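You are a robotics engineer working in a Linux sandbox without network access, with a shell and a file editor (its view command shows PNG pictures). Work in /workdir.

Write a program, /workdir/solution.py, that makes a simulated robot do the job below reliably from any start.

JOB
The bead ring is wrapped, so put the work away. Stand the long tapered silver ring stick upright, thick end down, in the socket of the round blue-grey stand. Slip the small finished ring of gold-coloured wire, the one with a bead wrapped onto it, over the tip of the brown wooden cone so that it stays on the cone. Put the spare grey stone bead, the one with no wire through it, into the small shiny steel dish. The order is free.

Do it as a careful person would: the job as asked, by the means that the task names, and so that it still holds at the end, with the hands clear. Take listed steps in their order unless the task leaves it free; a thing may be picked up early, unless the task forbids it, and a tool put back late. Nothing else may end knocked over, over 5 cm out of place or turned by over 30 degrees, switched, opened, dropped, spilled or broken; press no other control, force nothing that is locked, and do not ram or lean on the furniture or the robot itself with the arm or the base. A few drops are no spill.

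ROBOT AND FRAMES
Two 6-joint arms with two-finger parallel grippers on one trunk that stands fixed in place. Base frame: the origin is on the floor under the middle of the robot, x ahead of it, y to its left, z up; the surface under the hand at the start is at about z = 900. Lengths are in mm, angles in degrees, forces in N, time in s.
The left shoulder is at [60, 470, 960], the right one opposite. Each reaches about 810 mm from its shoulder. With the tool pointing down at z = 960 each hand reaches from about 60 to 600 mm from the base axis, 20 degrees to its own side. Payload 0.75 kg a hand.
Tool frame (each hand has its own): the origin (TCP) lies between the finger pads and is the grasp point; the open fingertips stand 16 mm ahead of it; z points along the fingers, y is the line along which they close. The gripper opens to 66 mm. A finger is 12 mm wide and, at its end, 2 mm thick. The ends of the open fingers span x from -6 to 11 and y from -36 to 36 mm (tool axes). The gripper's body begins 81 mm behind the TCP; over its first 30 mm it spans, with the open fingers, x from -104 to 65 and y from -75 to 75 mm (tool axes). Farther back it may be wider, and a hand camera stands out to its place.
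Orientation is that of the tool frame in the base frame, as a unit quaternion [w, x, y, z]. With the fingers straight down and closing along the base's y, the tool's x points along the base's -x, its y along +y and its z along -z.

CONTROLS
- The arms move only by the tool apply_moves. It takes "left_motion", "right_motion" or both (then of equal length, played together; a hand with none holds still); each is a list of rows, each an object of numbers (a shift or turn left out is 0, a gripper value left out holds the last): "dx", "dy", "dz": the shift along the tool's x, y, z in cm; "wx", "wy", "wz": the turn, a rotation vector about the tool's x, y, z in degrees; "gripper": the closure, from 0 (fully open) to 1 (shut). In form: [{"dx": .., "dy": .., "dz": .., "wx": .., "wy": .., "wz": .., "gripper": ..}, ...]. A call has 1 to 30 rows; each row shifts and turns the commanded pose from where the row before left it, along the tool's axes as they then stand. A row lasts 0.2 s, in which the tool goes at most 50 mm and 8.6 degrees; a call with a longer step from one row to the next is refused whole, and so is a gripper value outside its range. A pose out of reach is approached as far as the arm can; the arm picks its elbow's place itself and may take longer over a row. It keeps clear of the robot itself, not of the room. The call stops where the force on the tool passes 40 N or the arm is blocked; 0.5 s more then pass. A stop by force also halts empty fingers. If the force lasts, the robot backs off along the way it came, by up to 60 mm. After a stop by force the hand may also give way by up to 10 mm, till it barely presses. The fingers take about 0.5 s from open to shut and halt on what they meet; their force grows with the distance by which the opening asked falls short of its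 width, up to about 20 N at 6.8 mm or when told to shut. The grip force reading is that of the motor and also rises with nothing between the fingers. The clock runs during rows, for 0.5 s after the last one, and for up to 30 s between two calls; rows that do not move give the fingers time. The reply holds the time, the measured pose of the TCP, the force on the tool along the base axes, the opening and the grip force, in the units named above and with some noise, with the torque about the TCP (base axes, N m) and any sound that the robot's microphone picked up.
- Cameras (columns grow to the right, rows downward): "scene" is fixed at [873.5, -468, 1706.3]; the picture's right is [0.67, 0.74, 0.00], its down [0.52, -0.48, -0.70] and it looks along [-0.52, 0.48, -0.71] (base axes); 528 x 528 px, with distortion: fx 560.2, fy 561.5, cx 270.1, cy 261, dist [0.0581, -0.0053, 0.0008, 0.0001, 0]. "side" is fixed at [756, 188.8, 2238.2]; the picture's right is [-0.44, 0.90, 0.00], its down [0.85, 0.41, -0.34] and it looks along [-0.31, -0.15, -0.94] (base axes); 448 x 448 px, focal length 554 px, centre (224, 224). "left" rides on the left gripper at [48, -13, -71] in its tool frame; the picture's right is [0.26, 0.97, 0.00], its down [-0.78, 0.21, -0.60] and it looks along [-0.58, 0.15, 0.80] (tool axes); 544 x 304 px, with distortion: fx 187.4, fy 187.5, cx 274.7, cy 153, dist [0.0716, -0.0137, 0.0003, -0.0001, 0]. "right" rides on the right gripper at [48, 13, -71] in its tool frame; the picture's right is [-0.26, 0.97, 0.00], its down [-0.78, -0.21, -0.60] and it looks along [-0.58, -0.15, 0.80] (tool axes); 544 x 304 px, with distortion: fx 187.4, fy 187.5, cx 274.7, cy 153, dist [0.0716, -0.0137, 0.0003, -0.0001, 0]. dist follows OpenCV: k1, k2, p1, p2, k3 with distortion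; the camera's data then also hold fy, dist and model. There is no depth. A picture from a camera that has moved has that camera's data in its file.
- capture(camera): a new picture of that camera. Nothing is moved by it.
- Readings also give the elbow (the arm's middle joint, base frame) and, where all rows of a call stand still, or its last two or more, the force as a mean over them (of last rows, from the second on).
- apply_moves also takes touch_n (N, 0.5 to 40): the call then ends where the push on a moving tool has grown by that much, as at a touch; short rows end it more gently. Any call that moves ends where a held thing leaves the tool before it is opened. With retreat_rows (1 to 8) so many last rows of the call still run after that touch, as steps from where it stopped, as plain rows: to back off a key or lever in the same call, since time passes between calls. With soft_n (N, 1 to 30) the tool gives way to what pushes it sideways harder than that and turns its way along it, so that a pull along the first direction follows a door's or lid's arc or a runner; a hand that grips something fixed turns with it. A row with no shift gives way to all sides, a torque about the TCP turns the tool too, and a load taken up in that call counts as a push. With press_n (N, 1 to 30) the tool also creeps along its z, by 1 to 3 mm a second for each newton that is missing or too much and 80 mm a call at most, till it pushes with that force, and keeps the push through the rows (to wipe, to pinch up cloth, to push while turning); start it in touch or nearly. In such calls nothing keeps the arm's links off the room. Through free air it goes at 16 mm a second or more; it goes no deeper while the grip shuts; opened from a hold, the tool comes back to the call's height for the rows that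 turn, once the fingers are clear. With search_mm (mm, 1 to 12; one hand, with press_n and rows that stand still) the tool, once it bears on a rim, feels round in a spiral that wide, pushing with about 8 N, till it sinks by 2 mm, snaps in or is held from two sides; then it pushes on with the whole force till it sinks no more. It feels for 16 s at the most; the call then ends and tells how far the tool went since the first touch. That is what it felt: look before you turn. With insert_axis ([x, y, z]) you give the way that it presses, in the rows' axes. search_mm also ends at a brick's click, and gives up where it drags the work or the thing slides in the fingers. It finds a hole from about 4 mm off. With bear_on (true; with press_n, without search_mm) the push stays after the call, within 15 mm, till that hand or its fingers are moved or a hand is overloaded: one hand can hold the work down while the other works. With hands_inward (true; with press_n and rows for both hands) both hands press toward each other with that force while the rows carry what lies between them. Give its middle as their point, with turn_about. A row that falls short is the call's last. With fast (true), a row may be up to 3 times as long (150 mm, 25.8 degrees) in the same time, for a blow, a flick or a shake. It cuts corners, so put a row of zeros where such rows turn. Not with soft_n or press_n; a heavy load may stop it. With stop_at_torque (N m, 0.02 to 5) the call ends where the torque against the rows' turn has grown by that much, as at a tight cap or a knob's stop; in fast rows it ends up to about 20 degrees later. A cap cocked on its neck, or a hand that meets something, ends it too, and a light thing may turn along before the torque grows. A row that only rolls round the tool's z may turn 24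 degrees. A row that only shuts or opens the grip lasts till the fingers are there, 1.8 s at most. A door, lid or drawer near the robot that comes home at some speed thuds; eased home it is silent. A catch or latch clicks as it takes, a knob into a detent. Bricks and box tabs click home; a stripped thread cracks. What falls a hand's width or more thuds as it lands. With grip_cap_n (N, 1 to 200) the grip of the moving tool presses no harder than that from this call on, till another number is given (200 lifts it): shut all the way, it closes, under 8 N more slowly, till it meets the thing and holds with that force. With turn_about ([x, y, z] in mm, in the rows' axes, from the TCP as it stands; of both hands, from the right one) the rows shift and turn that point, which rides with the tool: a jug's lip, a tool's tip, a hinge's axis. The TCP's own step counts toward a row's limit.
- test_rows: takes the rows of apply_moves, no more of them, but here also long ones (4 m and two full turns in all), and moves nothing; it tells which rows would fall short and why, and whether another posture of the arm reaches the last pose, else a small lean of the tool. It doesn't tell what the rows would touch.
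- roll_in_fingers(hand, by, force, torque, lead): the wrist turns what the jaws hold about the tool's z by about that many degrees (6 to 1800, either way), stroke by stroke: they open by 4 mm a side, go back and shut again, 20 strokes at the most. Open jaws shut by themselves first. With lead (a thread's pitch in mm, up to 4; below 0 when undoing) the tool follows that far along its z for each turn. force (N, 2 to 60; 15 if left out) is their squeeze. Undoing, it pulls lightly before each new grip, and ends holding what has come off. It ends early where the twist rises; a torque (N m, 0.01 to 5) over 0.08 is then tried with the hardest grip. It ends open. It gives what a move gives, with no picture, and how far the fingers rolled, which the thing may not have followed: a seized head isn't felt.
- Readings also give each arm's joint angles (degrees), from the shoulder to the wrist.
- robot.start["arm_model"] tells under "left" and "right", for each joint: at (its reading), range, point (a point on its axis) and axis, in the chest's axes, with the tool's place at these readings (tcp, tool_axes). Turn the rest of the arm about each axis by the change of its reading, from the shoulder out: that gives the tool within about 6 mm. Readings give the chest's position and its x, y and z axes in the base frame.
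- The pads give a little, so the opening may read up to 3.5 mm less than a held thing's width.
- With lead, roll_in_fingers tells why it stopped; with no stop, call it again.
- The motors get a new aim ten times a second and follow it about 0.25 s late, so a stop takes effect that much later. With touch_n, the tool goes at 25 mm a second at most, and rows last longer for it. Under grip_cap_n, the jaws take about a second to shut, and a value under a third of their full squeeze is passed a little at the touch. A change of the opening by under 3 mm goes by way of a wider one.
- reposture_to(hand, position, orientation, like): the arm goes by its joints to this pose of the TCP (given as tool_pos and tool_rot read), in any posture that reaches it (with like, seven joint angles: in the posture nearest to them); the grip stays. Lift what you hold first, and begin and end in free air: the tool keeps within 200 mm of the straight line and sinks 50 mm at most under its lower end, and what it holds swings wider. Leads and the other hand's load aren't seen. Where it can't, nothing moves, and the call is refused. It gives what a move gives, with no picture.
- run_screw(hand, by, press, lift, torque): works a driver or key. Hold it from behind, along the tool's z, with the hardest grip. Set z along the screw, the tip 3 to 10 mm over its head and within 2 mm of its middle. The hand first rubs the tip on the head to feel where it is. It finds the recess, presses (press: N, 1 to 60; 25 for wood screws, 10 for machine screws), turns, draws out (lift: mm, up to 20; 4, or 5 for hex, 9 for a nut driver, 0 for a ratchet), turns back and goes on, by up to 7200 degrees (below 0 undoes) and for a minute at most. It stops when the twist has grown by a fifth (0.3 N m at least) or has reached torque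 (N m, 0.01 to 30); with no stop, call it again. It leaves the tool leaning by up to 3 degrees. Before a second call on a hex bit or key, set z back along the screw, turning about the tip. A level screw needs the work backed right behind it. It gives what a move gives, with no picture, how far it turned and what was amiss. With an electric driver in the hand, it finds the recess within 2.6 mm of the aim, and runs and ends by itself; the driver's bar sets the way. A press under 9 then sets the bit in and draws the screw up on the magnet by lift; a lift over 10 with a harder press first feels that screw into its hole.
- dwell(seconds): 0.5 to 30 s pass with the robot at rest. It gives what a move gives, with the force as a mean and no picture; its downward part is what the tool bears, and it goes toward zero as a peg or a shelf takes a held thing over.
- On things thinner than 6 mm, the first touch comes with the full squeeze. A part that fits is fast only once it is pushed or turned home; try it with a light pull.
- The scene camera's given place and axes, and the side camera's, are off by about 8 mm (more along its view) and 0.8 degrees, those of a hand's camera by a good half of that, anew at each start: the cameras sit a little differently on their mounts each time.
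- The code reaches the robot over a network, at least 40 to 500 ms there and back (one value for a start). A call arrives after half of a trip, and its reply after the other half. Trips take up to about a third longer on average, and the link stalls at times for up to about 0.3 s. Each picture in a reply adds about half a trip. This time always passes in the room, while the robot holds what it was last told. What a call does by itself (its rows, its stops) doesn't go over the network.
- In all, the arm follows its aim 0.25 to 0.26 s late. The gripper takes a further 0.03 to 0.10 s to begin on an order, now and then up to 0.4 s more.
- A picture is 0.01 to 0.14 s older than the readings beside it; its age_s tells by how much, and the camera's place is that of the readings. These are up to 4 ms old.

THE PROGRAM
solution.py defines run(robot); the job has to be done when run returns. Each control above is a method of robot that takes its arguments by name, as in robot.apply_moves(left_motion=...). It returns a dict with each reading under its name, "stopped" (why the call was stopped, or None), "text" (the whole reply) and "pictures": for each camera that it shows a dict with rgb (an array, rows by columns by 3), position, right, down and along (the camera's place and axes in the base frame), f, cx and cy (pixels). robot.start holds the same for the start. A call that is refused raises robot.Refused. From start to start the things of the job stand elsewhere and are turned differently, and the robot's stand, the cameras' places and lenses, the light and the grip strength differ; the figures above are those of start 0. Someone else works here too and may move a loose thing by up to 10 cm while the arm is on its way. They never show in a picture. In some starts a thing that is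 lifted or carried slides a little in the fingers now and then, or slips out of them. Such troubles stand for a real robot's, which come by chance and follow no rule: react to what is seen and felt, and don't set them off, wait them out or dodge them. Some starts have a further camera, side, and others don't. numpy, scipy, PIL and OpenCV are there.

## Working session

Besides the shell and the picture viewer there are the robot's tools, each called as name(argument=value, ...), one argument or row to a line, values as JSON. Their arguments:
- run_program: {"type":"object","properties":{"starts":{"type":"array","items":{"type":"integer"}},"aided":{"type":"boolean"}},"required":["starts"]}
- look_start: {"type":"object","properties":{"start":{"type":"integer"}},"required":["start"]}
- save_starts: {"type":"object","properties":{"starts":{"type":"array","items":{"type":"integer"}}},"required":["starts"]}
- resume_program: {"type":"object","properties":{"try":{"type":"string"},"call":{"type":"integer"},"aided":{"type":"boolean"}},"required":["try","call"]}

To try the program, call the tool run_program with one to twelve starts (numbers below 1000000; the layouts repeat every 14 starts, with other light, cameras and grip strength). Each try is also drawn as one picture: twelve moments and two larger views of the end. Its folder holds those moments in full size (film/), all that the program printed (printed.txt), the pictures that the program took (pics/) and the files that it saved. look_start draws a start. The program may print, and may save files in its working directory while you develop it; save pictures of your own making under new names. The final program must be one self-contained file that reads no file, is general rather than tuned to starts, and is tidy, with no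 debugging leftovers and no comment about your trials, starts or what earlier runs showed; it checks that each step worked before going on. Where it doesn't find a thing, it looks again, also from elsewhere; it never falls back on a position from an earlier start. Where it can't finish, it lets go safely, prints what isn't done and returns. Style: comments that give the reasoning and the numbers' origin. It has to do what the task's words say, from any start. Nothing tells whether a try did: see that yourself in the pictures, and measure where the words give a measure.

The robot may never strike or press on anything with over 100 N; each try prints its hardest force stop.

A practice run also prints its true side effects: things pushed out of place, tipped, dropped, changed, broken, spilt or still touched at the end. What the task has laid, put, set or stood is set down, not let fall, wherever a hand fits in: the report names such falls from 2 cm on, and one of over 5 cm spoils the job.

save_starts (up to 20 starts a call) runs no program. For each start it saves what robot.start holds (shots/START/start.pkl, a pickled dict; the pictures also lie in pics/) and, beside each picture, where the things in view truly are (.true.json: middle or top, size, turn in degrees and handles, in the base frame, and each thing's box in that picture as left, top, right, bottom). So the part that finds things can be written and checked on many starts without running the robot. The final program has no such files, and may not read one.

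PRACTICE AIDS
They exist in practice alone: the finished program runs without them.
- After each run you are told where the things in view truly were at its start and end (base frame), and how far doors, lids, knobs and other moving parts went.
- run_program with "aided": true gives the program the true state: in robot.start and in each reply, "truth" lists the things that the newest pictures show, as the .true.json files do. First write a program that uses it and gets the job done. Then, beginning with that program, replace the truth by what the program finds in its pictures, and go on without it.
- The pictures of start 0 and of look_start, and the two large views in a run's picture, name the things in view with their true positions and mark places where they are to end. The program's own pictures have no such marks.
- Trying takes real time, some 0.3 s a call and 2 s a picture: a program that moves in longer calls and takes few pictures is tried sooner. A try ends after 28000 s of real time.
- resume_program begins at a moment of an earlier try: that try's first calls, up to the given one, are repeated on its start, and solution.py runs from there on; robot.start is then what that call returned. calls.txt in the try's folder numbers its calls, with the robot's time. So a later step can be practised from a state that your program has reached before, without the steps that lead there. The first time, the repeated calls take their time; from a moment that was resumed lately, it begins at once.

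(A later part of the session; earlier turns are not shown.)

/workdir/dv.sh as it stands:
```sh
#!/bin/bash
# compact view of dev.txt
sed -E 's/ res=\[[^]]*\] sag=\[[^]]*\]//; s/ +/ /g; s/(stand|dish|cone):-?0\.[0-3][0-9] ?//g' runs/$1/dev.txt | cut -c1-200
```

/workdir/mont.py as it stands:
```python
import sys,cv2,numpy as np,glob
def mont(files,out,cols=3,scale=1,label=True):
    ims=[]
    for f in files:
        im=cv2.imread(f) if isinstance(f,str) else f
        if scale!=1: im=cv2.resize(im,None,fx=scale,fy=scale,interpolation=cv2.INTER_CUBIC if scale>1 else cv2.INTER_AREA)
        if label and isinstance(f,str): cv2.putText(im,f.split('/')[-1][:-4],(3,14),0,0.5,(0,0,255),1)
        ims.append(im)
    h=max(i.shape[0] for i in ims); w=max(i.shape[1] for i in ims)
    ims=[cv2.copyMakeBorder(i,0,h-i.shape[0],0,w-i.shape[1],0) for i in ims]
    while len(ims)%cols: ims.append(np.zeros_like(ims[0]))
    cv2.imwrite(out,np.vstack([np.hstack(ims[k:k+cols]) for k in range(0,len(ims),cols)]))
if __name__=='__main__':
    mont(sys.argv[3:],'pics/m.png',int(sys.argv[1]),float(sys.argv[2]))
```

View /workdir/runs/014_start22/film.png

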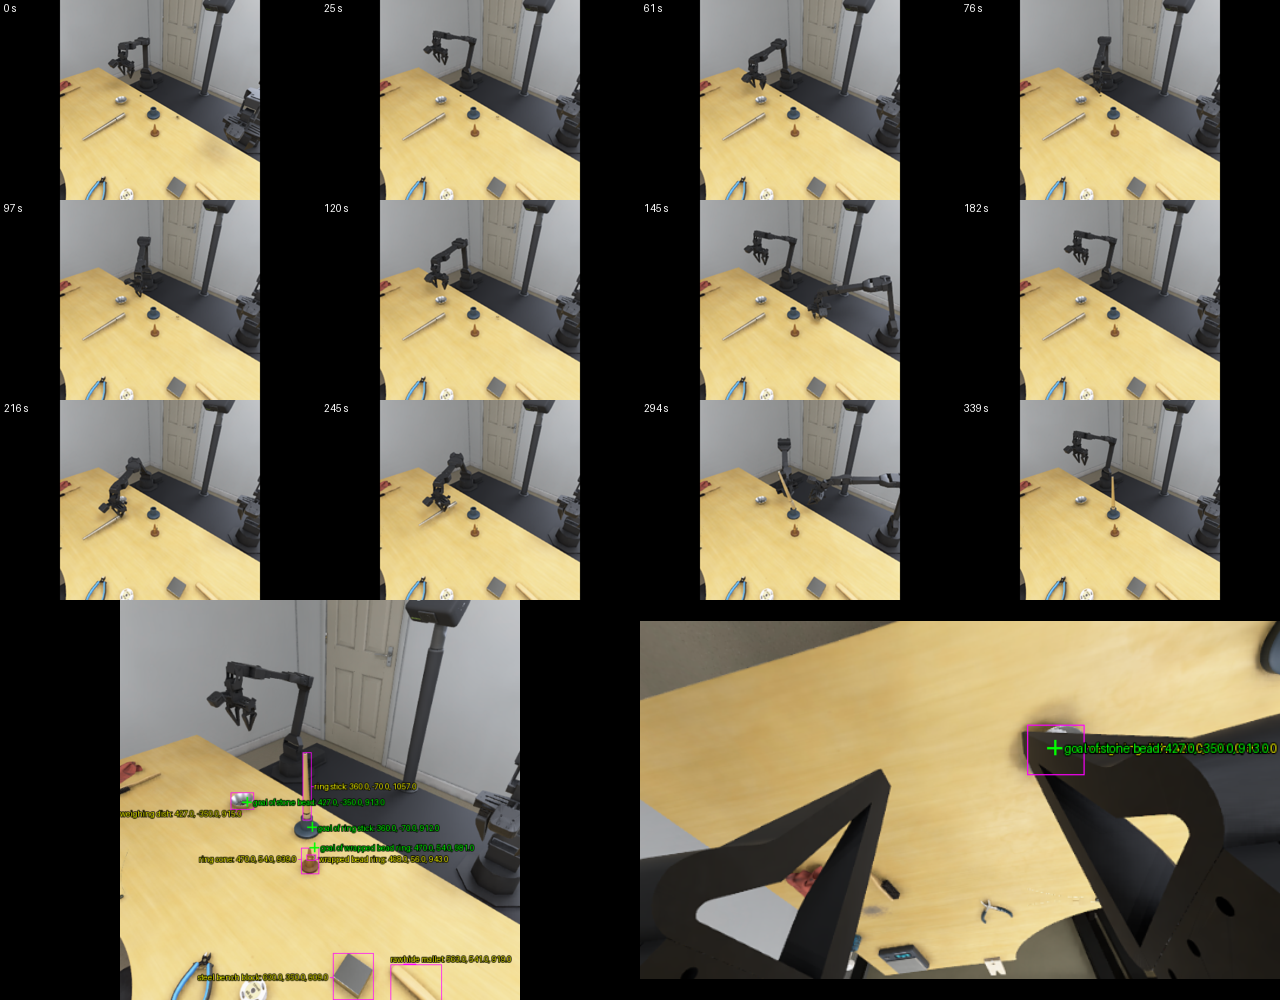

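run_program(
  starts=[28,29,30,31,32,33,34,35,36,37,38,39],
  aided=true,
)

```text
start 28: the program ran to its end; ended at 352 s after 117 calls; force stops 0; side effects: none; picture: runs/015_start28/film.png
truly, at the start (base frame, mm): stone bead middle [255.0, -116.0, 903.0], turned -6.0 degrees; weighing dish middle [457.0, -153.0, 915.0], turned 130.0 degrees; wrapped bead ring middle [317.0, 301.0, 904.0], turned 0.0 degrees; ring cone middle [420.0, 323.0, 939.0], turned -112.0 degrees; ring stick middle [645.0, 39.0, 910.0], turned -90.0 degrees; ring stick stand socket top [360.0, 180.0, 912.0], turned -90.0 degrees; ring stick stand middle [360.0, 180.0, 930.0], turned -90.0 degrees
truly, at the end (base frame, mm): stone bead middle [461.0, -153.0, 907.0], turned 43.0 degrees; weighing dish middle [457.0, -153.0, 915.0], turned 130.0 degrees; wrapped bead ring middle [417.0, 270.0, 942.0], turned 142.0 degrees; ring cone middle [420.0, 268.0, 939.0], turned -110.0 degrees; ring stick middle [360.0, 180.0, 1057.0], turned -142.0 degrees; ring stick stand socket top [360.0, 180.0, 912.0], turned -90.0 degrees; ring stick stand middle [360.0, 180.0, 930.0], turned -90.0 degrees; measuring drawer middle [456.0, -495.0, 767.0], slid to 0.0 (shut 0.0, open 340.0)
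truly, parts that move: measuring drawer slides from 0 (shut) to 340 (open) mm: 0 at the start, 0 to 0 on the way, 0 at the end; chain-nose pliers handle turns from 34 (shut) to 0 (open) degrees: 34 at the start, 34 to 34 on the way, 34 at the end; wire nippers handle turns from 20 (shut) to 0 (open) degrees: 20 at the start, 20 to 20 on the way, 20 at the end

start 29: the program ran to its end; ended at 341 s after 112 calls; force stops 0; side effects: none; picture: runs/015_start29/film.png
truly, at the start (base frame, mm): stone bead middle [285.0, -406.0, 903.0], turned -43.0 degrees; weighing dish middle [469.0, -376.0, 915.0], turned -32.0 degrees; wrapped bead ring middle [369.0, 69.0, 904.0], turned -59.0 degrees; ring cone middle [436.0, 23.0, 939.0], turned -106.0 degrees; ring stick middle [645.0, -211.0, 910.0], turned -90.0 degrees; ring stick stand socket top [360.0, -70.0, 912.0], turned -90.0 degrees; rawhide mallet middle [563.0, 541.0, 919.0], turned 86.0 degrees; ring stick stand middle [360.0, -70.0, 930.0], turned -90.0 degrees; steel bench block middle [630.0, 350.0, 909.0], turned -82.0 degrees; green ring box lid middle [720.0, 490.0, 932.0], turned to -0.0 degrees (shut 0.0, open 95.0); ring box middle [720.0, 490.0, 912.0], turned -90.0 degrees
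truly, at the end (base frame, mm): stone bead middle [471.0, -375.0, 907.0], turned 14.0 degrees; weighing dish middle [469.0, -376.0, 915.0], turned -32.0 degrees; wrapped bead ring middle [438.0, 20.0, 942.0], turned -57.0 degrees; ring cone middle [436.0, 23.0, 939.0], turned -106.0 degrees; ring stick middle [360.0, -70.0, 1057.0], turned -44.0 degrees; ring stick stand socket top [360.0, -70.0, 912.0], turned -90.0 degrees; rawhide mallet middle [563.0, 541.0, 919.0], turned 86.0 degrees; steel bench block middle [630.0, 350.0, 909.0], turned -82.0 degrees
truly, parts that move: green ring box lid turns from 0 (shut) to 95 (open) degrees: -0 at the start, -0 to -0 on the way, -0 at the end; measuring drawer slides from 0 (shut) to 340 (open) mm: 0 at the start, 0 to 0 on the way, 0 at the end; chain-nose pliers handle turns from 34 (shut) to 0 (open) degrees: 34 at the start, 34 to 34 on the way, 34 at the end; wire nippers handle turns from 20 (shut) to 0 (open) degrees: 20 at the start, 20 to 20 on the way, 20 at the end

start 30: the program ran to its end; ended at 317 s after 112 calls; force stops 0; side effects: none; picture: runs/015_start30/film.png
truly, at the start (base frame, mm): stone bead middle [466.0, -262.0, 903.0], turned 144.0 degrees; weighing dish middle [417.0, -363.0, 915.0], turned 9.0 degrees; wrapped bead ring middle [304.0, 69.0, 904.0], turned 20.0 degrees; ring cone middle [471.0, 121.0, 939.0], turned 177.0 degrees; ring stick middle [645.0, -161.0, 910.0], turned -90.0 degrees; ring stick stand socket top [360.0, -20.0, 912.0], turned -90.0 degrees; ring stick stand middle [360.0, -20.0, 930.0], turned -90.0 degrees
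truly, at the end (base frame, mm): stone bead middle [415.0, -364.0, 907.0], turned -163.0 degrees; weighing dish middle [417.0, -363.0, 915.0], turned 9.0 degrees; wrapped bead ring middle [468.0, 123.0, 942.0], turned 149.0 degrees; ring cone middle [471.0, 121.0, 939.0], turned 176.0 degrees; ring stick middle [360.0, -20.0, 1057.0], turned -40.0 degrees; ring stick stand socket top [360.0, -20.0, 912.0], turned -90.0 degrees; steel bench block middle [630.0, 400.0, 909.0], turned -82.0 degrees
truly, parts that move: wire nippers handle turns from 20 (shut) to 0 (open) degrees: 20 at the start, 20 to 20 on the way, 20 at the end

start 31: the program ran to its end; ended at 287 s after 108 calls; force stops 0; side effects: none; picture: runs/015_start31/film.png
truly, at the start (base frame, mm): stone bead middle [388.0, -265.0, 903.0], turned 177.0 degrees; weighing dish middle [457.0, -388.0, 915.0], turned -176.0 degrees; wrapped bead ring middle [273.0, 142.0, 904.0], turned 138.0 degrees; ring cone middle [438.0, 170.0, 939.0], turned -166.0 degrees; ring stick middle [645.0, -211.0, 910.0], turned -90.0 degrees; ring stick stand socket top [360.0, -70.0, 912.0], turned -90.0 degrees; wire tail middle [249.0, 129.0, 903.0], turned 139.0 degrees; ring stick stand middle [360.0, -70.0, 930.0], turned -90.0 degrees
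truly, at the end (base frame, mm): stone bead middle [457.0, -388.0, 907.0], turned -169.0 degrees; weighing dish middle [457.0, -388.0, 915.0], turned -176.0 degrees; wrapped bead ring middle [435.0, 172.0, 942.0], turned 141.0 degrees; ring cone middle [438.0, 170.0, 939.0], turned -166.0 degrees; ring stick middle [360.0, -70.0, 1057.0], turned -45.0 degrees; ring stick stand socket top [360.0, -70.0, 912.0], turned -90.0 degrees; rawhide mallet middle [563.0, 541.0, 919.0], turned 86.0 degrees; steel bench block middle [630.0, 350.0, 909.0], turned -82.0 degrees
truly, parts that move: rings drawer slides from 0 (shut) to 340 (open) mm: 0 at the start, 0 to 0 on the way, 0 at the end; green ring box lid turns from 0 (shut) to 95 (open) degrees: -0 at the start, -0 to -0 on the way, -0 at the end; chain-nose pliers handle turns from 34 (shut) to 0 (open) degrees: 34 at the start, 34 to 34 on the way, 34 at the end; wire nippers handle turns from 20 (shut) to 0 (open) degrees: 20 at the start, 20 to 20 on the way, 20 at the end

start 32: the program ran to its end; ended at 312 s after 115 calls; force stops 0; side effects: none; picture: runs/015_start32/film.png
truly, at the start (base frame, mm): stone bead middle [428.0, -210.0, 903.0], turned 122.0 degrees; weighing dish middle [300.0, -263.0, 915.0], turned -173.0 degrees; wrapped bead ring middle [369.0, 254.0, 904.0], turned -116.0 degrees; ring cone middle [438.0, 187.0, 939.0], turned 106.0 degrees; ring stick middle [645.0, -111.0, 910.0], turned -90.0 degrees; ring stick stand socket top [360.0, 30.0, 912.0], turned -90.0 degrees; ring stick stand middle [360.0, 30.0, 930.0], turned -90.0 degrees
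truly, at the end (base frame, mm): stone bead middle [299.0, -263.0, 907.0], turned -140.0 degrees; weighing dish middle [300.0, -263.0, 915.0], turned -173.0 degrees; wrapped bead ring middle [355.0, 146.0, 942.0], turned 126.0 degrees; ring cone middle [357.0, 144.0, 939.0], turned 108.0 degrees; ring stick middle [360.0, 30.0, 1057.0], turned -35.0 degrees; ring stick stand socket top [360.0, 30.0, 912.0], turned -90.0 degrees; steel bench block middle [630.0, 450.0, 909.0], turned -82.0 degrees; rawhide mallet middle [563.0, 641.0, 919.0], turned 86.0 degrees
truly, parts that move: measuring drawer slides from 0 (shut) to 340 (open) mm: 0 at the start, 0 to 0 on the way, 0 at the end; rings drawer slides from 0 (shut) to 340 (open) mm: 0 at the start, 0 to 0 on the way, 0 at the end; wire nippers handle turns from 20 (shut) to 0 (open) degrees: 20 at the start, 20 to 20 on the way, 20 at the end

start 33: the program ran to its end; ended at 322 s after 119 calls; force stops 0; side effects: none; picture: runs/015_start33/film.png
truly, at the start (base frame, mm): stone bead middle [304.0, -139.0, 903.0], turned -79.0 degrees; weighing dish middle [347.0, -366.0, 915.0], turned 91.0 degrees; wrapped bead ring middle [302.0, 119.0, 904.0], turned 74.0 degrees; ring cone middle [424.0, 191.0, 939.0], turned 7.0 degrees; ring stick middle [645.0, -161.0, 910.0], turned -90.0 degrees; ring stick stand socket top [360.0, -20.0, 912.0], turned -90.0 degrees; ring stick stand middle [360.0, -20.0, 930.0], turned -90.0 degrees
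truly, at the end (base frame, mm): stone bead middle [348.0, -366.0, 907.0], turned 19.0 degrees; weighing dish middle [347.0, -366.0, 915.0], turned 91.0 degrees; wrapped bead ring middle [378.0, 116.0, 942.0], turned 135.0 degrees; ring cone middle [381.0, 114.0, 939.0], turned 7.0 degrees; ring stick middle [360.0, -20.0, 1057.0], turned -40.0 degrees; ring stick stand socket top [360.0, -20.0, 912.0], turned -90.0 degrees; rawhide mallet middle [563.0, 591.0, 919.0], turned 86.0 degrees; steel bench block middle [630.0, 400.0, 909.0], turned -82.0 degrees
truly, parts that move: rings drawer slides from 0 (shut) to 340 (open) mm: 0 at the start, 0 to 0 on the way, 0 at the end

start 34: the program ran to its end; ended at 363 s after 119 calls; force stops 0; side effects: none; picture: runs/015_start34/film.png
truly, at the start (base frame, mm): stone bead middle [382.0, -163.0, 903.0], turned 133.0 degrees; weighing dish middle [473.0, -393.0, 915.0], turned -168.0 degrees; wrapped bead ring middle [386.0, 133.0, 904.0], turned -111.0 degrees; ring cone middle [481.0, -12.0, 939.0], turned -1.0 degrees; ring stick middle [645.0, -161.0, 910.0], turned -90.0 degrees; ring stick stand socket top [360.0, -20.0, 912.0], turned -90.0 degrees; ring stick stand middle [360.0, -20.0, 930.0], turned -90.0 degrees
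truly, at the end (base frame, mm): stone bead middle [473.0, -394.0, 907.0], turned -170.0 degrees; weighing dish middle [473.0, -393.0, 915.0], turned -168.0 degrees; wrapped bead ring middle [481.0, -10.0, 944.0], turned 126.0 degrees; ring cone middle [483.0, -13.0, 939.0], turned -1.0 degrees; ring stick middle [360.0, -20.0, 1057.0], turned -42.0 degrees; ring stick stand socket top [360.0, -20.0, 912.0], turned -90.0 degrees
truly, parts that move: rings drawer slides from 0 (shut) to 340 (open) mm: 0 at the start, 0 to 0 on the way, 0 at the end; chain-nose pliers handle turns from 34 (shut) to 0 (open) degrees: 34 at the start, 34 to 34 on the way, 34 at the end; wire nippers handle turns from 20 (shut) to 0 (open) degrees: 20 at the start, 20 to 20 on the way, 20 at the end

start 35: the program ran to its end; ended at 332 s after 126 calls; force stops 0; side effects: none; picture: runs/015_start35/film.png
truly, at the start (base frame, mm): stone bead middle [441.0, -371.0, 903.0], turned 132.0 degrees; weighing dish middle [315.0, -342.0, 915.0], turned 16.0 degrees; wrapped bead ring middle [315.0, 105.0, 904.0], turned -99.0 degrees; ring cone middle [437.0, 197.0, 939.0], turned 20.0 degrees; ring stick middle [645.0, -161.0, 910.0], turned -90.0 degrees; ring stick stand socket top [360.0, -20.0, 912.0], turned -90.0 degrees; wire tail middle [339.0, 92.0, 903.0], turned -97.0 degrees; ring stick stand middle [360.0, -20.0, 930.0], turned -90.0 degrees
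truly, at the end (base frame, mm): stone bead middle [316.0, -341.0, 907.0], turned -153.0 degrees; weighing dish middle [315.0, -342.0, 915.0], turned 15.0 degrees; wrapped bead ring middle [434.0, 199.0, 942.0], turned 142.0 degrees; ring cone middle [437.0, 197.0, 939.0], turned 20.0 degrees; ring stick middle [360.0, -20.0, 1057.0], turned -41.0 degrees; ring stick stand socket top [360.0, -20.0, 912.0], turned -90.0 degrees; steel bench block middle [630.0, 400.0, 909.0], turned -82.0 degrees
truly, parts that move: rings drawer slides from 0 (shut) to 340 (open) mm: 0 at the start, 0 to 0 on the way, 0 at the end; wire nippers handle turns from 20 (shut) to 0 (open) degrees: 20 at the start, 20 to 20 on the way, 20 at the end; chain-nose pliers handle turns from 34 (shut) to 0 (open) degrees: 34 at the start, 34 to 34 on the way, 34 at the end
Trouble: the hand is not over the cone

start 36: the program ran to its end; ended at 290 s after 109 calls; force stops 0; side effects: none; picture: runs/015_start36/film.png
truly, at the start (base frame, mm): weighing dish middle [427.0, -350.0, 915.0], turned 38.0 degrees; wrapped bead ring middle [268.0, 71.0, 904.0], turned -129.0 degrees; ring cone middle [470.0, 54.0, 939.0], turned -41.0 degrees; ring stick middle [645.0, -211.0, 910.0], turned -90.0 degrees; ring stick stand socket top [360.0, -70.0, 912.0], turned -90.0 degrees; rawhide mallet middle [563.0, 541.0, 919.0], turned 86.0 degrees; ring stick stand middle [360.0, -70.0, 930.0], turned -90.0 degrees; steel bench block middle [630.0, 350.0, 909.0], turned -82.0 degrees; green ring box lid middle [720.0, 490.0, 932.0], turned to -0.0 degrees (shut 0.0, open 95.0); ring box middle [720.0, 490.0, 912.0], turned -90.0 degrees
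truly, at the end (base frame, mm): weighing dish middle [427.0, -350.0, 915.0], turned 38.0 degrees; wrapped bead ring middle [469.0, 55.0, 942.0], turned 130.0 degrees; ring cone middle [471.0, 53.0, 939.0], turned -41.0 degrees; ring stick middle [360.0, -70.0, 1057.0], turned -44.0 degrees; ring stick stand socket top [360.0, -70.0, 912.0], turned -90.0 degrees; rawhide mallet middle [563.0, 541.0, 919.0], turned 86.0 degrees; steel bench block middle [630.0, 350.0, 909.0], turned -82.0 degrees
truly, parts that move: green ring box lid turns from 0 (shut) to 95 (open) degrees: -0 at the start, -0 to -0 on the way, -0 at the end; wire nippers handle turns from 20 (shut) to 0 (open) degrees: 20 at the start, 20 to 20 on the way, 20 at the end; measuring drawer slides from 0 (shut) to 340 (open) mm: 0 at the start, 0 to 0 on the way, 0 at the end

start 37: the program ran to its end; ended at 318 s after 112 calls; force stops 0; side effects: none; picture: runs/015_start37/film.png
truly, at the start (base frame, mm): stone bead middle [438.0, -281.0, 903.0], turned 134.0 degrees; weighing dish middle [309.0, -332.0, 915.0], turned 85.0 degrees; wrapped bead ring middle [339.0, 165.0, 904.0], turned 166.0 degrees; ring cone middle [467.0, 85.0, 939.0], turned 80.0 degrees; ring stick middle [645.0, -161.0, 910.0], turned -90.0 degrees; ring stick stand socket top [360.0, -20.0, 912.0], turned -90.0 degrees; ring stick stand middle [360.0, -20.0, 930.0], turned -90.0 degrees
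truly, at the end (base frame, mm): stone bead middle [330.0, -333.0, 907.0], turned -177.0 degrees; weighing dish middle [309.0, -332.0, 915.0], turned 85.0 degrees; wrapped bead ring middle [499.0, 32.0, 942.0], turned 127.0 degrees; ring cone middle [501.0, 29.0, 939.0], turned 81.0 degrees; ring stick middle [360.0, -20.0, 1057.0], turned -42.0 degrees; ring stick stand socket top [360.0, -20.0, 912.0], turned -90.0 degrees; rawhide mallet middle [563.0, 591.0, 919.0], turned 86.0 degrees; steel bench block middle [630.0, 400.0, 909.0], turned -82.0 degrees
truly, parts that move: wire nippers handle turns from 20 (shut) to 0 (open) degrees: 20 at the start, 20 to 20 on the way, 20 at the end
   !! stopped stopped in row 14 (right hand): the held thing left the tool; the commanded pose is now the measured one
Trouble: the right arm stopped: stopped in row 14 (right hand): the held thing left the tool; the commanded pose is now the measured one

start 38: the program ran to its end; ended at 406 s after 150 calls; force stops 0; side effects: none; picture: runs/015_start38/film.png
truly, at the start (base frame, mm): stone bead middle [360.0, -69.0, 903.0], turned -169.0 degrees; weighing dish middle [460.0, -332.0, 915.0], turned -102.0 degrees; wrapped bead ring middle [245.0, 267.0, 904.0], turned 84.0 degrees; ring cone middle [465.0, 120.0, 939.0], turned -98.0 degrees; ring stick middle [645.0, -61.0, 910.0], turned -90.0 degrees; ring stick stand socket top [360.0, 80.0, 912.0], turned -90.0 degrees; ring stick stand middle [360.0, 80.0, 930.0], turned -90.0 degrees
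truly, at the end (base frame, mm): stone bead middle [459.0, -333.0, 907.0], turned -160.0 degrees; weighing dish middle [460.0, -332.0, 915.0], turned -102.0 degrees; wrapped bead ring middle [467.0, 118.0, 942.0], turned -41.0 degrees; ring cone middle [465.0, 120.0, 939.0], turned -98.0 degrees; ring stick middle [360.0, 80.0, 1057.0], turned -36.0 degrees; ring stick stand socket top [360.0, 80.0, 912.0], turned -90.0 degrees; steel bench block middle [630.0, 500.0, 909.0], turned -82.0 degrees; measuring drawer middle [456.0, -595.0, 767.0], slid to 0.0 (shut 0.0, open 340.0); rawhide mallet middle [563.0, 691.0, 919.0], turned 86.0 degrees
truly, parts that move: chain-nose pliers handle turns from 34 (shut) to 0 (open) degrees: 34 at the start, 34 to 34 on the way, 34 at the end; wire nippers handle turns from 20 (shut) to 0 (open) degrees: 20 at the start, 20 to 20 on the way, 20 at the end; measuring drawer slides from 0 (shut) to 340 (open) mm: 0 at the start, 0 to 0 on the way, 0 at the end
   !! stopped stopped in row 13 (left hand): the held thing left the tool; the commanded pose is now the measured one
   ~~ heard thud
Trouble: the left arm stopped: stopped in row 13 (left hand): the held thing left the tool; the commanded pose is now the measured one

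start 39: the program ran to its end; ended at 342 s after 113 calls; force stops 0; side effects: none; picture: runs/015_start39/film.png
truly, at the start (base frame, mm): stone bead middle [374.0, -233.0, 903.0], turned -137.0 degrees; weighing dish middle [305.0, -228.0, 915.0], turned -8.0 degrees; wrapped bead ring middle [262.0, 201.0, 904.0], turned 58.0 degrees; ring cone middle [481.0, 54.0, 939.0], turned 80.0 degrees; ring stick middle [645.0, -111.0, 910.0], turned -90.0 degrees; ring stick stand socket top [360.0, 30.0, 912.0], turned -90.0 degrees; ring stick stand middle [360.0, 30.0, 930.0], turned -90.0 degrees
truly, at the end (base frame, mm): stone bead middle [303.0, -228.0, 907.0], turned -149.0 degrees; weighing dish middle [305.0, -228.0, 915.0], turned -8.0 degrees; wrapped bead ring middle [479.0, 56.0, 942.0], turned 137.0 degrees; ring cone middle [481.0, 54.0, 939.0], turned 80.0 degrees; ring stick middle [361.0, 30.0, 1057.0], turned -39.0 degrees; ring stick stand socket top [360.0, 30.0, 912.0], turned -90.0 degrees; steel bench block middle [630.0, 450.0, 909.0], turned -82.0 degrees; rawhide mallet middle [563.0, 641.0, 919.0], turned 86.0 degrees; measuring drawer middle [456.0, -645.0, 767.0], slid to 0.0 (shut 0.0, open 340.0)
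truly, parts that move: measuring drawer slides from 0 (shut) to 340 (open) mm: 0 at the start, 0 to 0 on the way, 0 at the end; wire nippers handle turns from 20 (shut) to 0 (open) degrees: 20 at the start, 20 to 20 on the way, 20 at the end
```

```bash
cd /workdir && ./dv.sh 015_start35 | sed -n '/GRIP (0, 10)/,/FINDS/p' | cut -c1-170; echo; ./dv.sh 015_start37 | sed -n '/GRIP (0, 6)/,/GRIP (0, 10)/p' | cut -c1-170; echo; ./dv.sh 015_start38 | sed -n '/GRIP (0, 10)/,/FINDS.*\n/p' | cut -c1-170 | head -75
```

```text
 42 l GRIP (0, 10) gap=20.1 gf=8.3 tip=[320.1 107.6 900.4]
 43 l t=127 line<lift to=[321. 111. 942.] err=[ 0.6 -0.4 -5.1] f=[-2. 2. -4.] gap=20.1
 LOOK 44 l ('ring',) ok 1.0s ring:0.75 [m2 d1.4 n44 r0.35]
 46 l t=136 travel<approach to=[ 444. 194. 1015.] err=[-1.5 0.3 1.9] f=[-13. 9. -7.] gap=20.1
 LOOK 47 l ('cone',) ok 1.9s stand:0.42 cone:0.47 [m1 d1.8 n38 r0.67] ring:0.73 [m2 d0.5 n42 r0.47]
 48 l t=140 line<put_ring to=[ 443. 194. 1000.] err=[ 0.3 -0.2 1.5] f=[-4. 3. -3.] gap=20.1
 LOOK 49 l ('cone',) ok 1.9s stand:0.45 cone:0.58 [m1 d1.1 n44 r0.64] ring:0.69 [m0 d0.3 n41 r0.43]
 50 l t=144 line<settle to=[ 443. 194. 1001.] err=[ 1.1 -0.9 -2.1] f=[ 3. -1. -0.] gap=20.1
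 51 l t=147 line<settle to=[ 443. 194. 1001.] err=[-0.2 -0.2 -0.1] f=[ 1. -2. 1.] gap=20.1
 52 l t=150 line<put_ring to=[443. 194. 967.] err=[0. 0.1 3.6] f=[-9. 6. -4.] gap=20.1
 LOOK 53 l ('cone',) MISS 1.9s cone:0.40 ring:0.48 [m1 d0.4 n29 r0.61]
Trouble: the hand is not over the cone
 54 l t=154 recover<attempt to=[443. 194. 970.] err=[-0.2 0.1 1.3] f=[-8. 5. -4.] gap=20.1
 55 l t=157 line<recover to=[ 442. 194. 1032.] err=[ 0.7 0.9 -0.2] f=[ 0. -0. -1.] gap=20.1
 56 l t=159 travel<approach to=[ 443. 194. 1017.] err=[0.3 0.8 1.2] f=[ 0. -2. -1.] gap=20.1
 LOOK 57 l ('cone',) ok 1.3s stand:0.74 [m0 d1.5 n49 r0.22] cone:0.61 [m0 d0.6 n48 r0.40] ring:0.77 [m0 d0.3 n44 r0.32]
 58 l t=163 line<put_ring to=[ 443. 194. 1001.] err=[1.8 0.4 2.1] f=[ 9. -6. 5.] gap=20.1
 59 l t=165 line<settle to=[ 443. 194. 1001.] err=[-1.8 0.6 -2.2] f=[ 0. -0. 0.] gap=20.1
 60 l t=167 line<settle to=[ 443. 194. 1001.] err=[-0.3 -0.5 1.2] f=[ 3. -1. 2.] gap=20.1
 LOOK 61 l ('cone',) ok 1.7s stand:0.68 [m0 d0.5 n44 r0.30] cone:0.71 [m0 d0.5 n54 r0.24] ring:0.72 [m0 d0.1 n40 r0.34]
 62 l t=172 line<put_ring to=[443. 194. 967.] err=[ 1.1 -1. 0.7] f=[ 4. -1. 2.] gap=20.1
 LOOK 63 l ('cone',) ok 1.0s cone:0.71 [m0 d0.4 n58 r0.30] ring:0.50 [m0 d0.2 n32 r0.53]
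 64 l GRIP (36.1,) gap=35.7 gf=0.0 tip=[440.8 194.8 951.3]
 65 l t=177 line<let_go to=[ 443. 193. 1013.] err=[-1.3 0.4 -5. ] f=[-3. 2. -4.] gap=35.7
 66 l t=180 travel<view to=[ 428. 205. 1030.] err=[ 0.3 -0.4 -1.4] f=[ 4. -3. -1.] gap=65.8
 LOOK 67 l ('cone',) ok 1.6s cone:0.58 [m0 d0.4 n48 r0.26]
 FINDS [ 0.92 0.47 -3.68 0. 0. 143.46] 0.49

 23 r GRIP (0, 6) gap=10.8 gf=13.2 tip=[ 448.9 -278. 901.9]
 24 r t=84 line<lift to=[ 451. -280. 943.] err=[-0.5 -0.2 -3.7] f=[ 4. 3. -1.] gap=10.8
 !! stopped stopped in row 14 (right hand): the held thing left the tool; the commanded pose is now the measured one
 25 r t=88 travel<approach to=[ 319. -331. 969.] err=[14.5 4.5 1.3] f=[-11. -5. -3.] gap=0.0
Trouble: the right arm stopped: stopped in row 14 (right hand): the held thing left the tool; the commanded pose is now the measured one
 26 r t=90 recover<attempt to=[ 334. -327. 971.] err=[1.4 0.3 1.5] f=[-8. -4. -6.] gap=0.0
 27 r t=93 line<recover to=[ 335. -326. 1022.] err=[ 3.1 -0.1 1.4] f=[5. 2. 2.] gap=0.0
 28 r t=95 travel<view to=[ 304. -339. 1030.] err=[0.2 0.4 1.4] f=[ 1. 0. -1.] gap=65.8
 LOOK 29 r ('dish',) ok 1.3s stand:0.46 dish:0.91 [m0 d1.0 n72 r0.29]
 FINDS [ 17.74 -6.63 0. 0. 0. -24.51] 0.76
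 30 r t=101 travel<park to=[ 300. -470. 1150.] err=[-3.1 1.5 1.2] f=[-2. 0. -1.] gap=65.8
 31 l t=105 travel<view to=[ 322. 154. 1030.] err=[-0.5 -0.9 3.3] f=[ 1. -1. 0.] gap=65.9
 LOOK 32 l ('ring',) ok 1.4s stand:0.62 cone:0.94 [m0 d1.0 n85 r0.20] ring*:0.87 [m0 d0.2 n52 r0.50]
 33 l t=110 travel<approach to=[349. 164. 951.] err=[-0.6 -2.5 1.9] f=[ 5. -6. 2.] gap=36.0
 LOOK 34 l ('ring',) ok 1.5s ring:0.79 [m0 d0.6 n48 r0.51]
 35 l t=115 line<grasp to=[349. 164. 931.] err=[-0.5 -1.5 0.8] f=[ 1. -2. 0.] gap=36.0
 36 l t=117 line<settle to=[349. 164. 931.] err=[-0.3 -0.5 0.2] f=[ 2. -2. 0.] gap=36.0
 37 l t=120 line<grasp to=[349. 164. 913.] err=[ 0. -0.6 3.5] f=[ 7. -8. 10.] gap=36.0
 38 l t=122 grasp<take_ring to=[349. 164. 916.] err=[-0.1 -0. 0.5] f=[-1. 2. -1.] gap=36.0
 LOOK 39 l ('ring',) ok 1.0s ring:0.72 [m0 d0.5 n51 r0.49]
 40 l GRIP (0, 10) gap=20.3 gf=9.3 tip=[345.6 164.4 899.3]

 48 l GRIP (0, 10) gap=20.0 gf=8.5 tip=[249.1 258.7 900.7]
 49 l t=139 line<lift to=[249. 256. 942.] err=[0.1 0.5 0.1] f=[-2. 2. -1.] gap=20.0
 LOOK 50 l ('ring',) ok 3.4s ring:0.82 [m3 d0.8 n47 r0.42]
 !! stopped stopped in row 13 (left hand): the held thing left the tool; the commanded pose is now the measured one
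 ~~ heard thud
 51 l t=145 travel<approach to=[ 470. 112. 1017.] err=[-56.9 26.9 -17.3] f=[ 15. -14. 4.] gap=3.5
Trouble: the left arm stopped: stopped in row 13 (left hand): the held thing left the tool; the commanded pose is now the measured one
 52 l t=147 recover<attempt to=[ 413. 139. 1000.] err=[-3.2 -0.2 1.5] f=[ 14. -13. 2.] gap=0.0
 53 l t=150 line<recover to=[ 409. 140. 1051.] err=[-5.3 1.6 7.6] f=[ 5. -4. 2.] gap=0.0
 54 l t=152 travel<view to=[ 448. 132. 1030.] err=[-2.8 0.2 8.6] f=[ 7. -7. 4.] gap=66.4
 LOOK 55 l ('cone',) ok 0.4s cone:0.83 [m0 d0.6 n71 r0.33]
 FINDS [ -1.09 -1.04 -6.16 0. 0. -131.1 ] 0.12
 FINDS [ -0.22 0.57 11.6 -10.57 12.81 0. ] -0.02
 56 l t=157 travel<park to=[ 300. 470. 1150.] err=[-0.1 7.2 3.5] f=[3. 1. 4.] gap=66.4
 57 r t=163 travel<view to=[ 415. 39. 1031.] err=[-0.7 3.5 2.4] f=[-5. -8. -4.] gap=65.6
 LOOK 58 r ('cone',) ok 0.5s cone:0.85 [m0 d1.4 n82 r0.25]
 FINDS [ 0.46 0.23 7.41 0. 0. 47.3 ] 0.13
 FINDS [ 2.15 -1.56 5.39 -11.45 10.72 0. ] -0.12
 59 r t=170 travel<park to=[ 300. -470. 1150.] err=[-2.6 -0.5 -1.7] f=[4. 1. 4.] gap=65.6
 60 l t=174 travel<view to=[ 448. 132. 1030.] err=[-2.7 -3.1 3.9] f=[ 6. -6. 5.] gap=66.4
 LOOK 61 l ('cone',) ok 0.5s cone:0.82 [m0 d0.5 n70 r0.28]
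 62 l t=178 travel<view to=[ 354. 86. 1030.] err=[-2.5 0.1 -3.3] f=[ 4. -5. 0.] gap=66.4
 LOOK 63 l ('stand',) ok 0.6s stand:0.81 [m0 d0.6 n86 r0.22] cone:0.47
 64 l t=183 travel<park to=[ 300. 470. 1150.] err=[-0.2 5. 2. ] f=[4. 0. 6.] gap=66.4
 65 r t=189 travel<view to=[ 339. 30. 1031.] err=[-5.2 2.8 4.2] f=[-12. -23. -12.] gap=65.6
 LOOK 66 r ('stand',) ok 1.1s stand:0.75 [m0 d0.9 n90 r0.33] cone:0.88 [m0 d0.5 n87 r0.27]
 67 r t=194 travel<view to=[ 491. -105. 1032.] err=[ 0.8 1.7 -11.3] f=[9. 8. 2.] gap=65.6
 LOOK 68 r ('stick',) ok 0.8s cone:0.49 lying_stick:0.81 [m0 d0.8 n81 r0.52]
 69 r t=199 travel<view to=[ 445. -340. 1030.] err=[-0.7 -0.6 -1.1] f=[-2. -0. -6.] gap=65.6
 LOOK 70 r ('dish',) ok 0.2s dish:0.85 [m0 d1.7 n72 r0.27]
 71 r t=202 travel<park to=[ 300. -470. 1150.] err=[-2. -3.8 3.2] f=[ 0. -2. 1.] gap=65.6
 72 l t=207 travel<view to=[ 390. 163. 1030.] err=[-2.5 -3. 1.5] f=[ 6. -6. 4.] gap=66.4
 LOOK 73 l ('ring',) ok 1.4s stand:0.60 cone:0.88 [m0 d0.3 n76 r0.31] ring:-0.18 ring*:0.76 [m0 d0.3 n51 r0.46]
 74 l t=211 travel<view to=[ 335. 151. 1030.] err=[-1. -0.3 -0.1] f=[-3. 4. -6.] gap=66.4
 LOOK 75 l ('ring',) ok 1.1s stand:0.71 [m0 d0.6 n79 r0.20] cone:0.89 [m0 d0.7 n83 r0.21] ring:0.77 [m0 d0.1 n50 r0.40]
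 76 l t=215 travel<approach to=[338. 149. 952.] err=[-1.1 -1.6 0.9] f=[ 2. -4. 2.] gap=35.6
 LOOK 77 l ('ring',) ok 1.5s stand:0.49 ring:0.71 [m0 d0.2 n45 r0.62]
 78 l t=219 line<grasp to=[338. 148. 931.] err=[ 1.1 -1.2 1.9] f=[-2. 3. -2.] gap=35.6
 79 l t=221 line<settle to=[338. 148. 931.] err=[ 0.7 -0.3 1.5] f=[-3. 2. -1.] gap=35.6
 80 l t=223 line<grasp to=[338. 148. 913.] err=[ 0.5 -0.8 2.8] f=[-1. -0. 4.] gap=35.4
 81 l t=225 grasp<take_ring to=[339. 148. 916.] err=[ 0.3 -0.4 0.9] f=[-8. 10. -3.] gap=36.0
 LOOK 82 l ('ring',) ok 3.4s cone:0.41 ring:0.48 [m0 d0.5 n37 r0.53]
 83 l GRIP (0, 10) gap=20.1 gf=9.0 tip=[337.7 149.7 900.7]
 84 l t=233 line<lift to=[340. 147. 942.] err=[ 0. 0.5 -3.5] f=[ 4. -2. 0.] gap=20.1
 LOOK 85 l ('ring',) MISS 4.6s ring:0.58 [NO d0.0 n27 r0.73] [NO d0.0 n27 r0.73]
 86 l t=242 travel<approach to=[ 470. 113. 1016.] err=[-1.5 0.5 2.1] f=[-2. 2. -2.] gap=20.1
 LOOK 87 l ('cone',) ok 1.0s cone:0.78 [m0 d0.3 n57 r0.27] ring:0.79 [m0 d0.8 n44 r0.61]
 88 l t=245 line<put_ring to=[ 470. 113. 1001.] err=[ 0.1 0.3 -3.6] f=[ 14. -14. 7.] gap=20.1
 LOOK 89 l ('cone',) ok 1.2s cone:0.74 [m0 d0.3 n64 r0.27] ring:0.73 [m0 d0.3 n40 r0.54]
 90 l t=249 line<settle to=[ 470. 113. 1002.] err=[ 0.5 -0.5 2.2] f=[-13. 11. -8.] gap=20.1
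 91 l t=252 line<put_ring to=[470. 113. 967.] err=[ 0.3 -0.2 -3.9] f=[ 13. -12. 4.] gap=20.1
 LOOK 92 l ('cone',) ok 1.2s cone:0.69 [m0 d0.5 n64 r0.38] ring:0.43
 93 l GRIP (36.1,) gap=36.2 gf=0.1 tip=[468.9 113.6 946.4]
 94 l t=257 line<let_go to=[ 470. 113. 1008.] err=[-0.1 -0.4 1.6] f=[-16. 14. -8.] gap=36.2
 95 l t=260 travel<view to=[ 449. 132. 1030.] err=[ 1.4 -0.4 -4.4] f=[-7. 6. -8.] gap=65.9
 LOOK 96 l ('cone',) ok 0.5s cone:0.77 [m0 d0.3 n62 r0.26]
 FINDS [ -0.39 -0.64 -8. 0. 0. -124.36] 0.18
 FINDS [ 1.15 -0.93 -2.25 2.85 -7.41 0. ] 0.48
 97 l t=264 travel<view to=[ 355. 87. 1030.] err=[ 0.9 0.2 -1.5] f=[ 2. -2. -2.] gap=65.9
 LOOK 98 l ('stand',) ok 0.9s stand:0.80 [m0 d0.5 n85 r0.23] cone:0.50
 99 l t=269 travel<park to=[ 300. 470. 1150.] err=[-0.6 6.1 0.9] f=[-4. -0. -4.] gap=65.9
100 r t=274 travel<view to=[ 492. -105. 1031.] err=[-4.8 5.2 3.8] f=[4. 5. 5.] gap=65.6
 LOOK 101 r ('stick',) ok 1.2s cone:0.57 lying_stick:0.79 [m0 d1.0 n80 r0.54]
102 r t=280 travel<approach to=[533. -64. 958.] err=[-1.7 4.6 -2.1] f=[10. 11. 4.] gap=51.7
 LOOK 103 r ('stick',) ok 0.5s lying_stick:0.84 [m2 d2.9 n81 r0.54]
104 r t=282 line<grasp to=[534. -65. 938.] err=[-2.5 2.1 -4.4] f=[-6. -7. -6.] gap=51.7
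105 r t=284 line<settle to=[533. -65. 938.] err=[ 0.3 0.8 -4. ] f=[ 1. 1. -4.] gap=51.7
106 r t=287 line<grasp to=[533. -65. 924.] err=[-0.1 -0. -1.9] f=[ -8. -10. -6.] gap=51.7
107 r t=289 grasp<draw_near to=[534. -65. 922.] err=[-0.3 0.8 0.2] f=[13. 14. 2.] gap=51.7
 LOOK 108 r ('stick',) ok 0.6s lying_stick:0.70 [m0 d0.8 n82 r0.45]
109 r GRIP (0, 200) gap=24.7 gf=24.6 tip=[539.1 -65. 906.3]
110 r t=297 line<draw_near to=[534. -65. 930.] err=[-0.8 -0.6 -5.8] f=[15. 17. -1.] gap=24.7
111 r t=302 line<draw_near to=[309. -66. 931.] err=[ 0.9 -1.5 2.8] f=[ 1. 4. -4.] gap=24.7
112 r t=304 line<draw_near to=[308. -66. 922.] err=[0.4 1.6 7.6] f=[-0. -4. -3.] gap=24.7
113 r GRIP (52.7,) gap=52.6 gf=0.1 tip=[314.8 -63.8 914.3]
```

```bash
cd /workdir && python3 - <<'E'
from mont import mont
mont(['runs/015_start35/o047.jpg','runs/015_start35/o053.jpg','runs/015_start35/o067.jpg','runs/015_start38/o082.jpg','runs/015_start38/o085.jpg','runs/015_start38/o092.jpg'],'pics/m.png',2,0.75)
E
```

```text
(no output)
```

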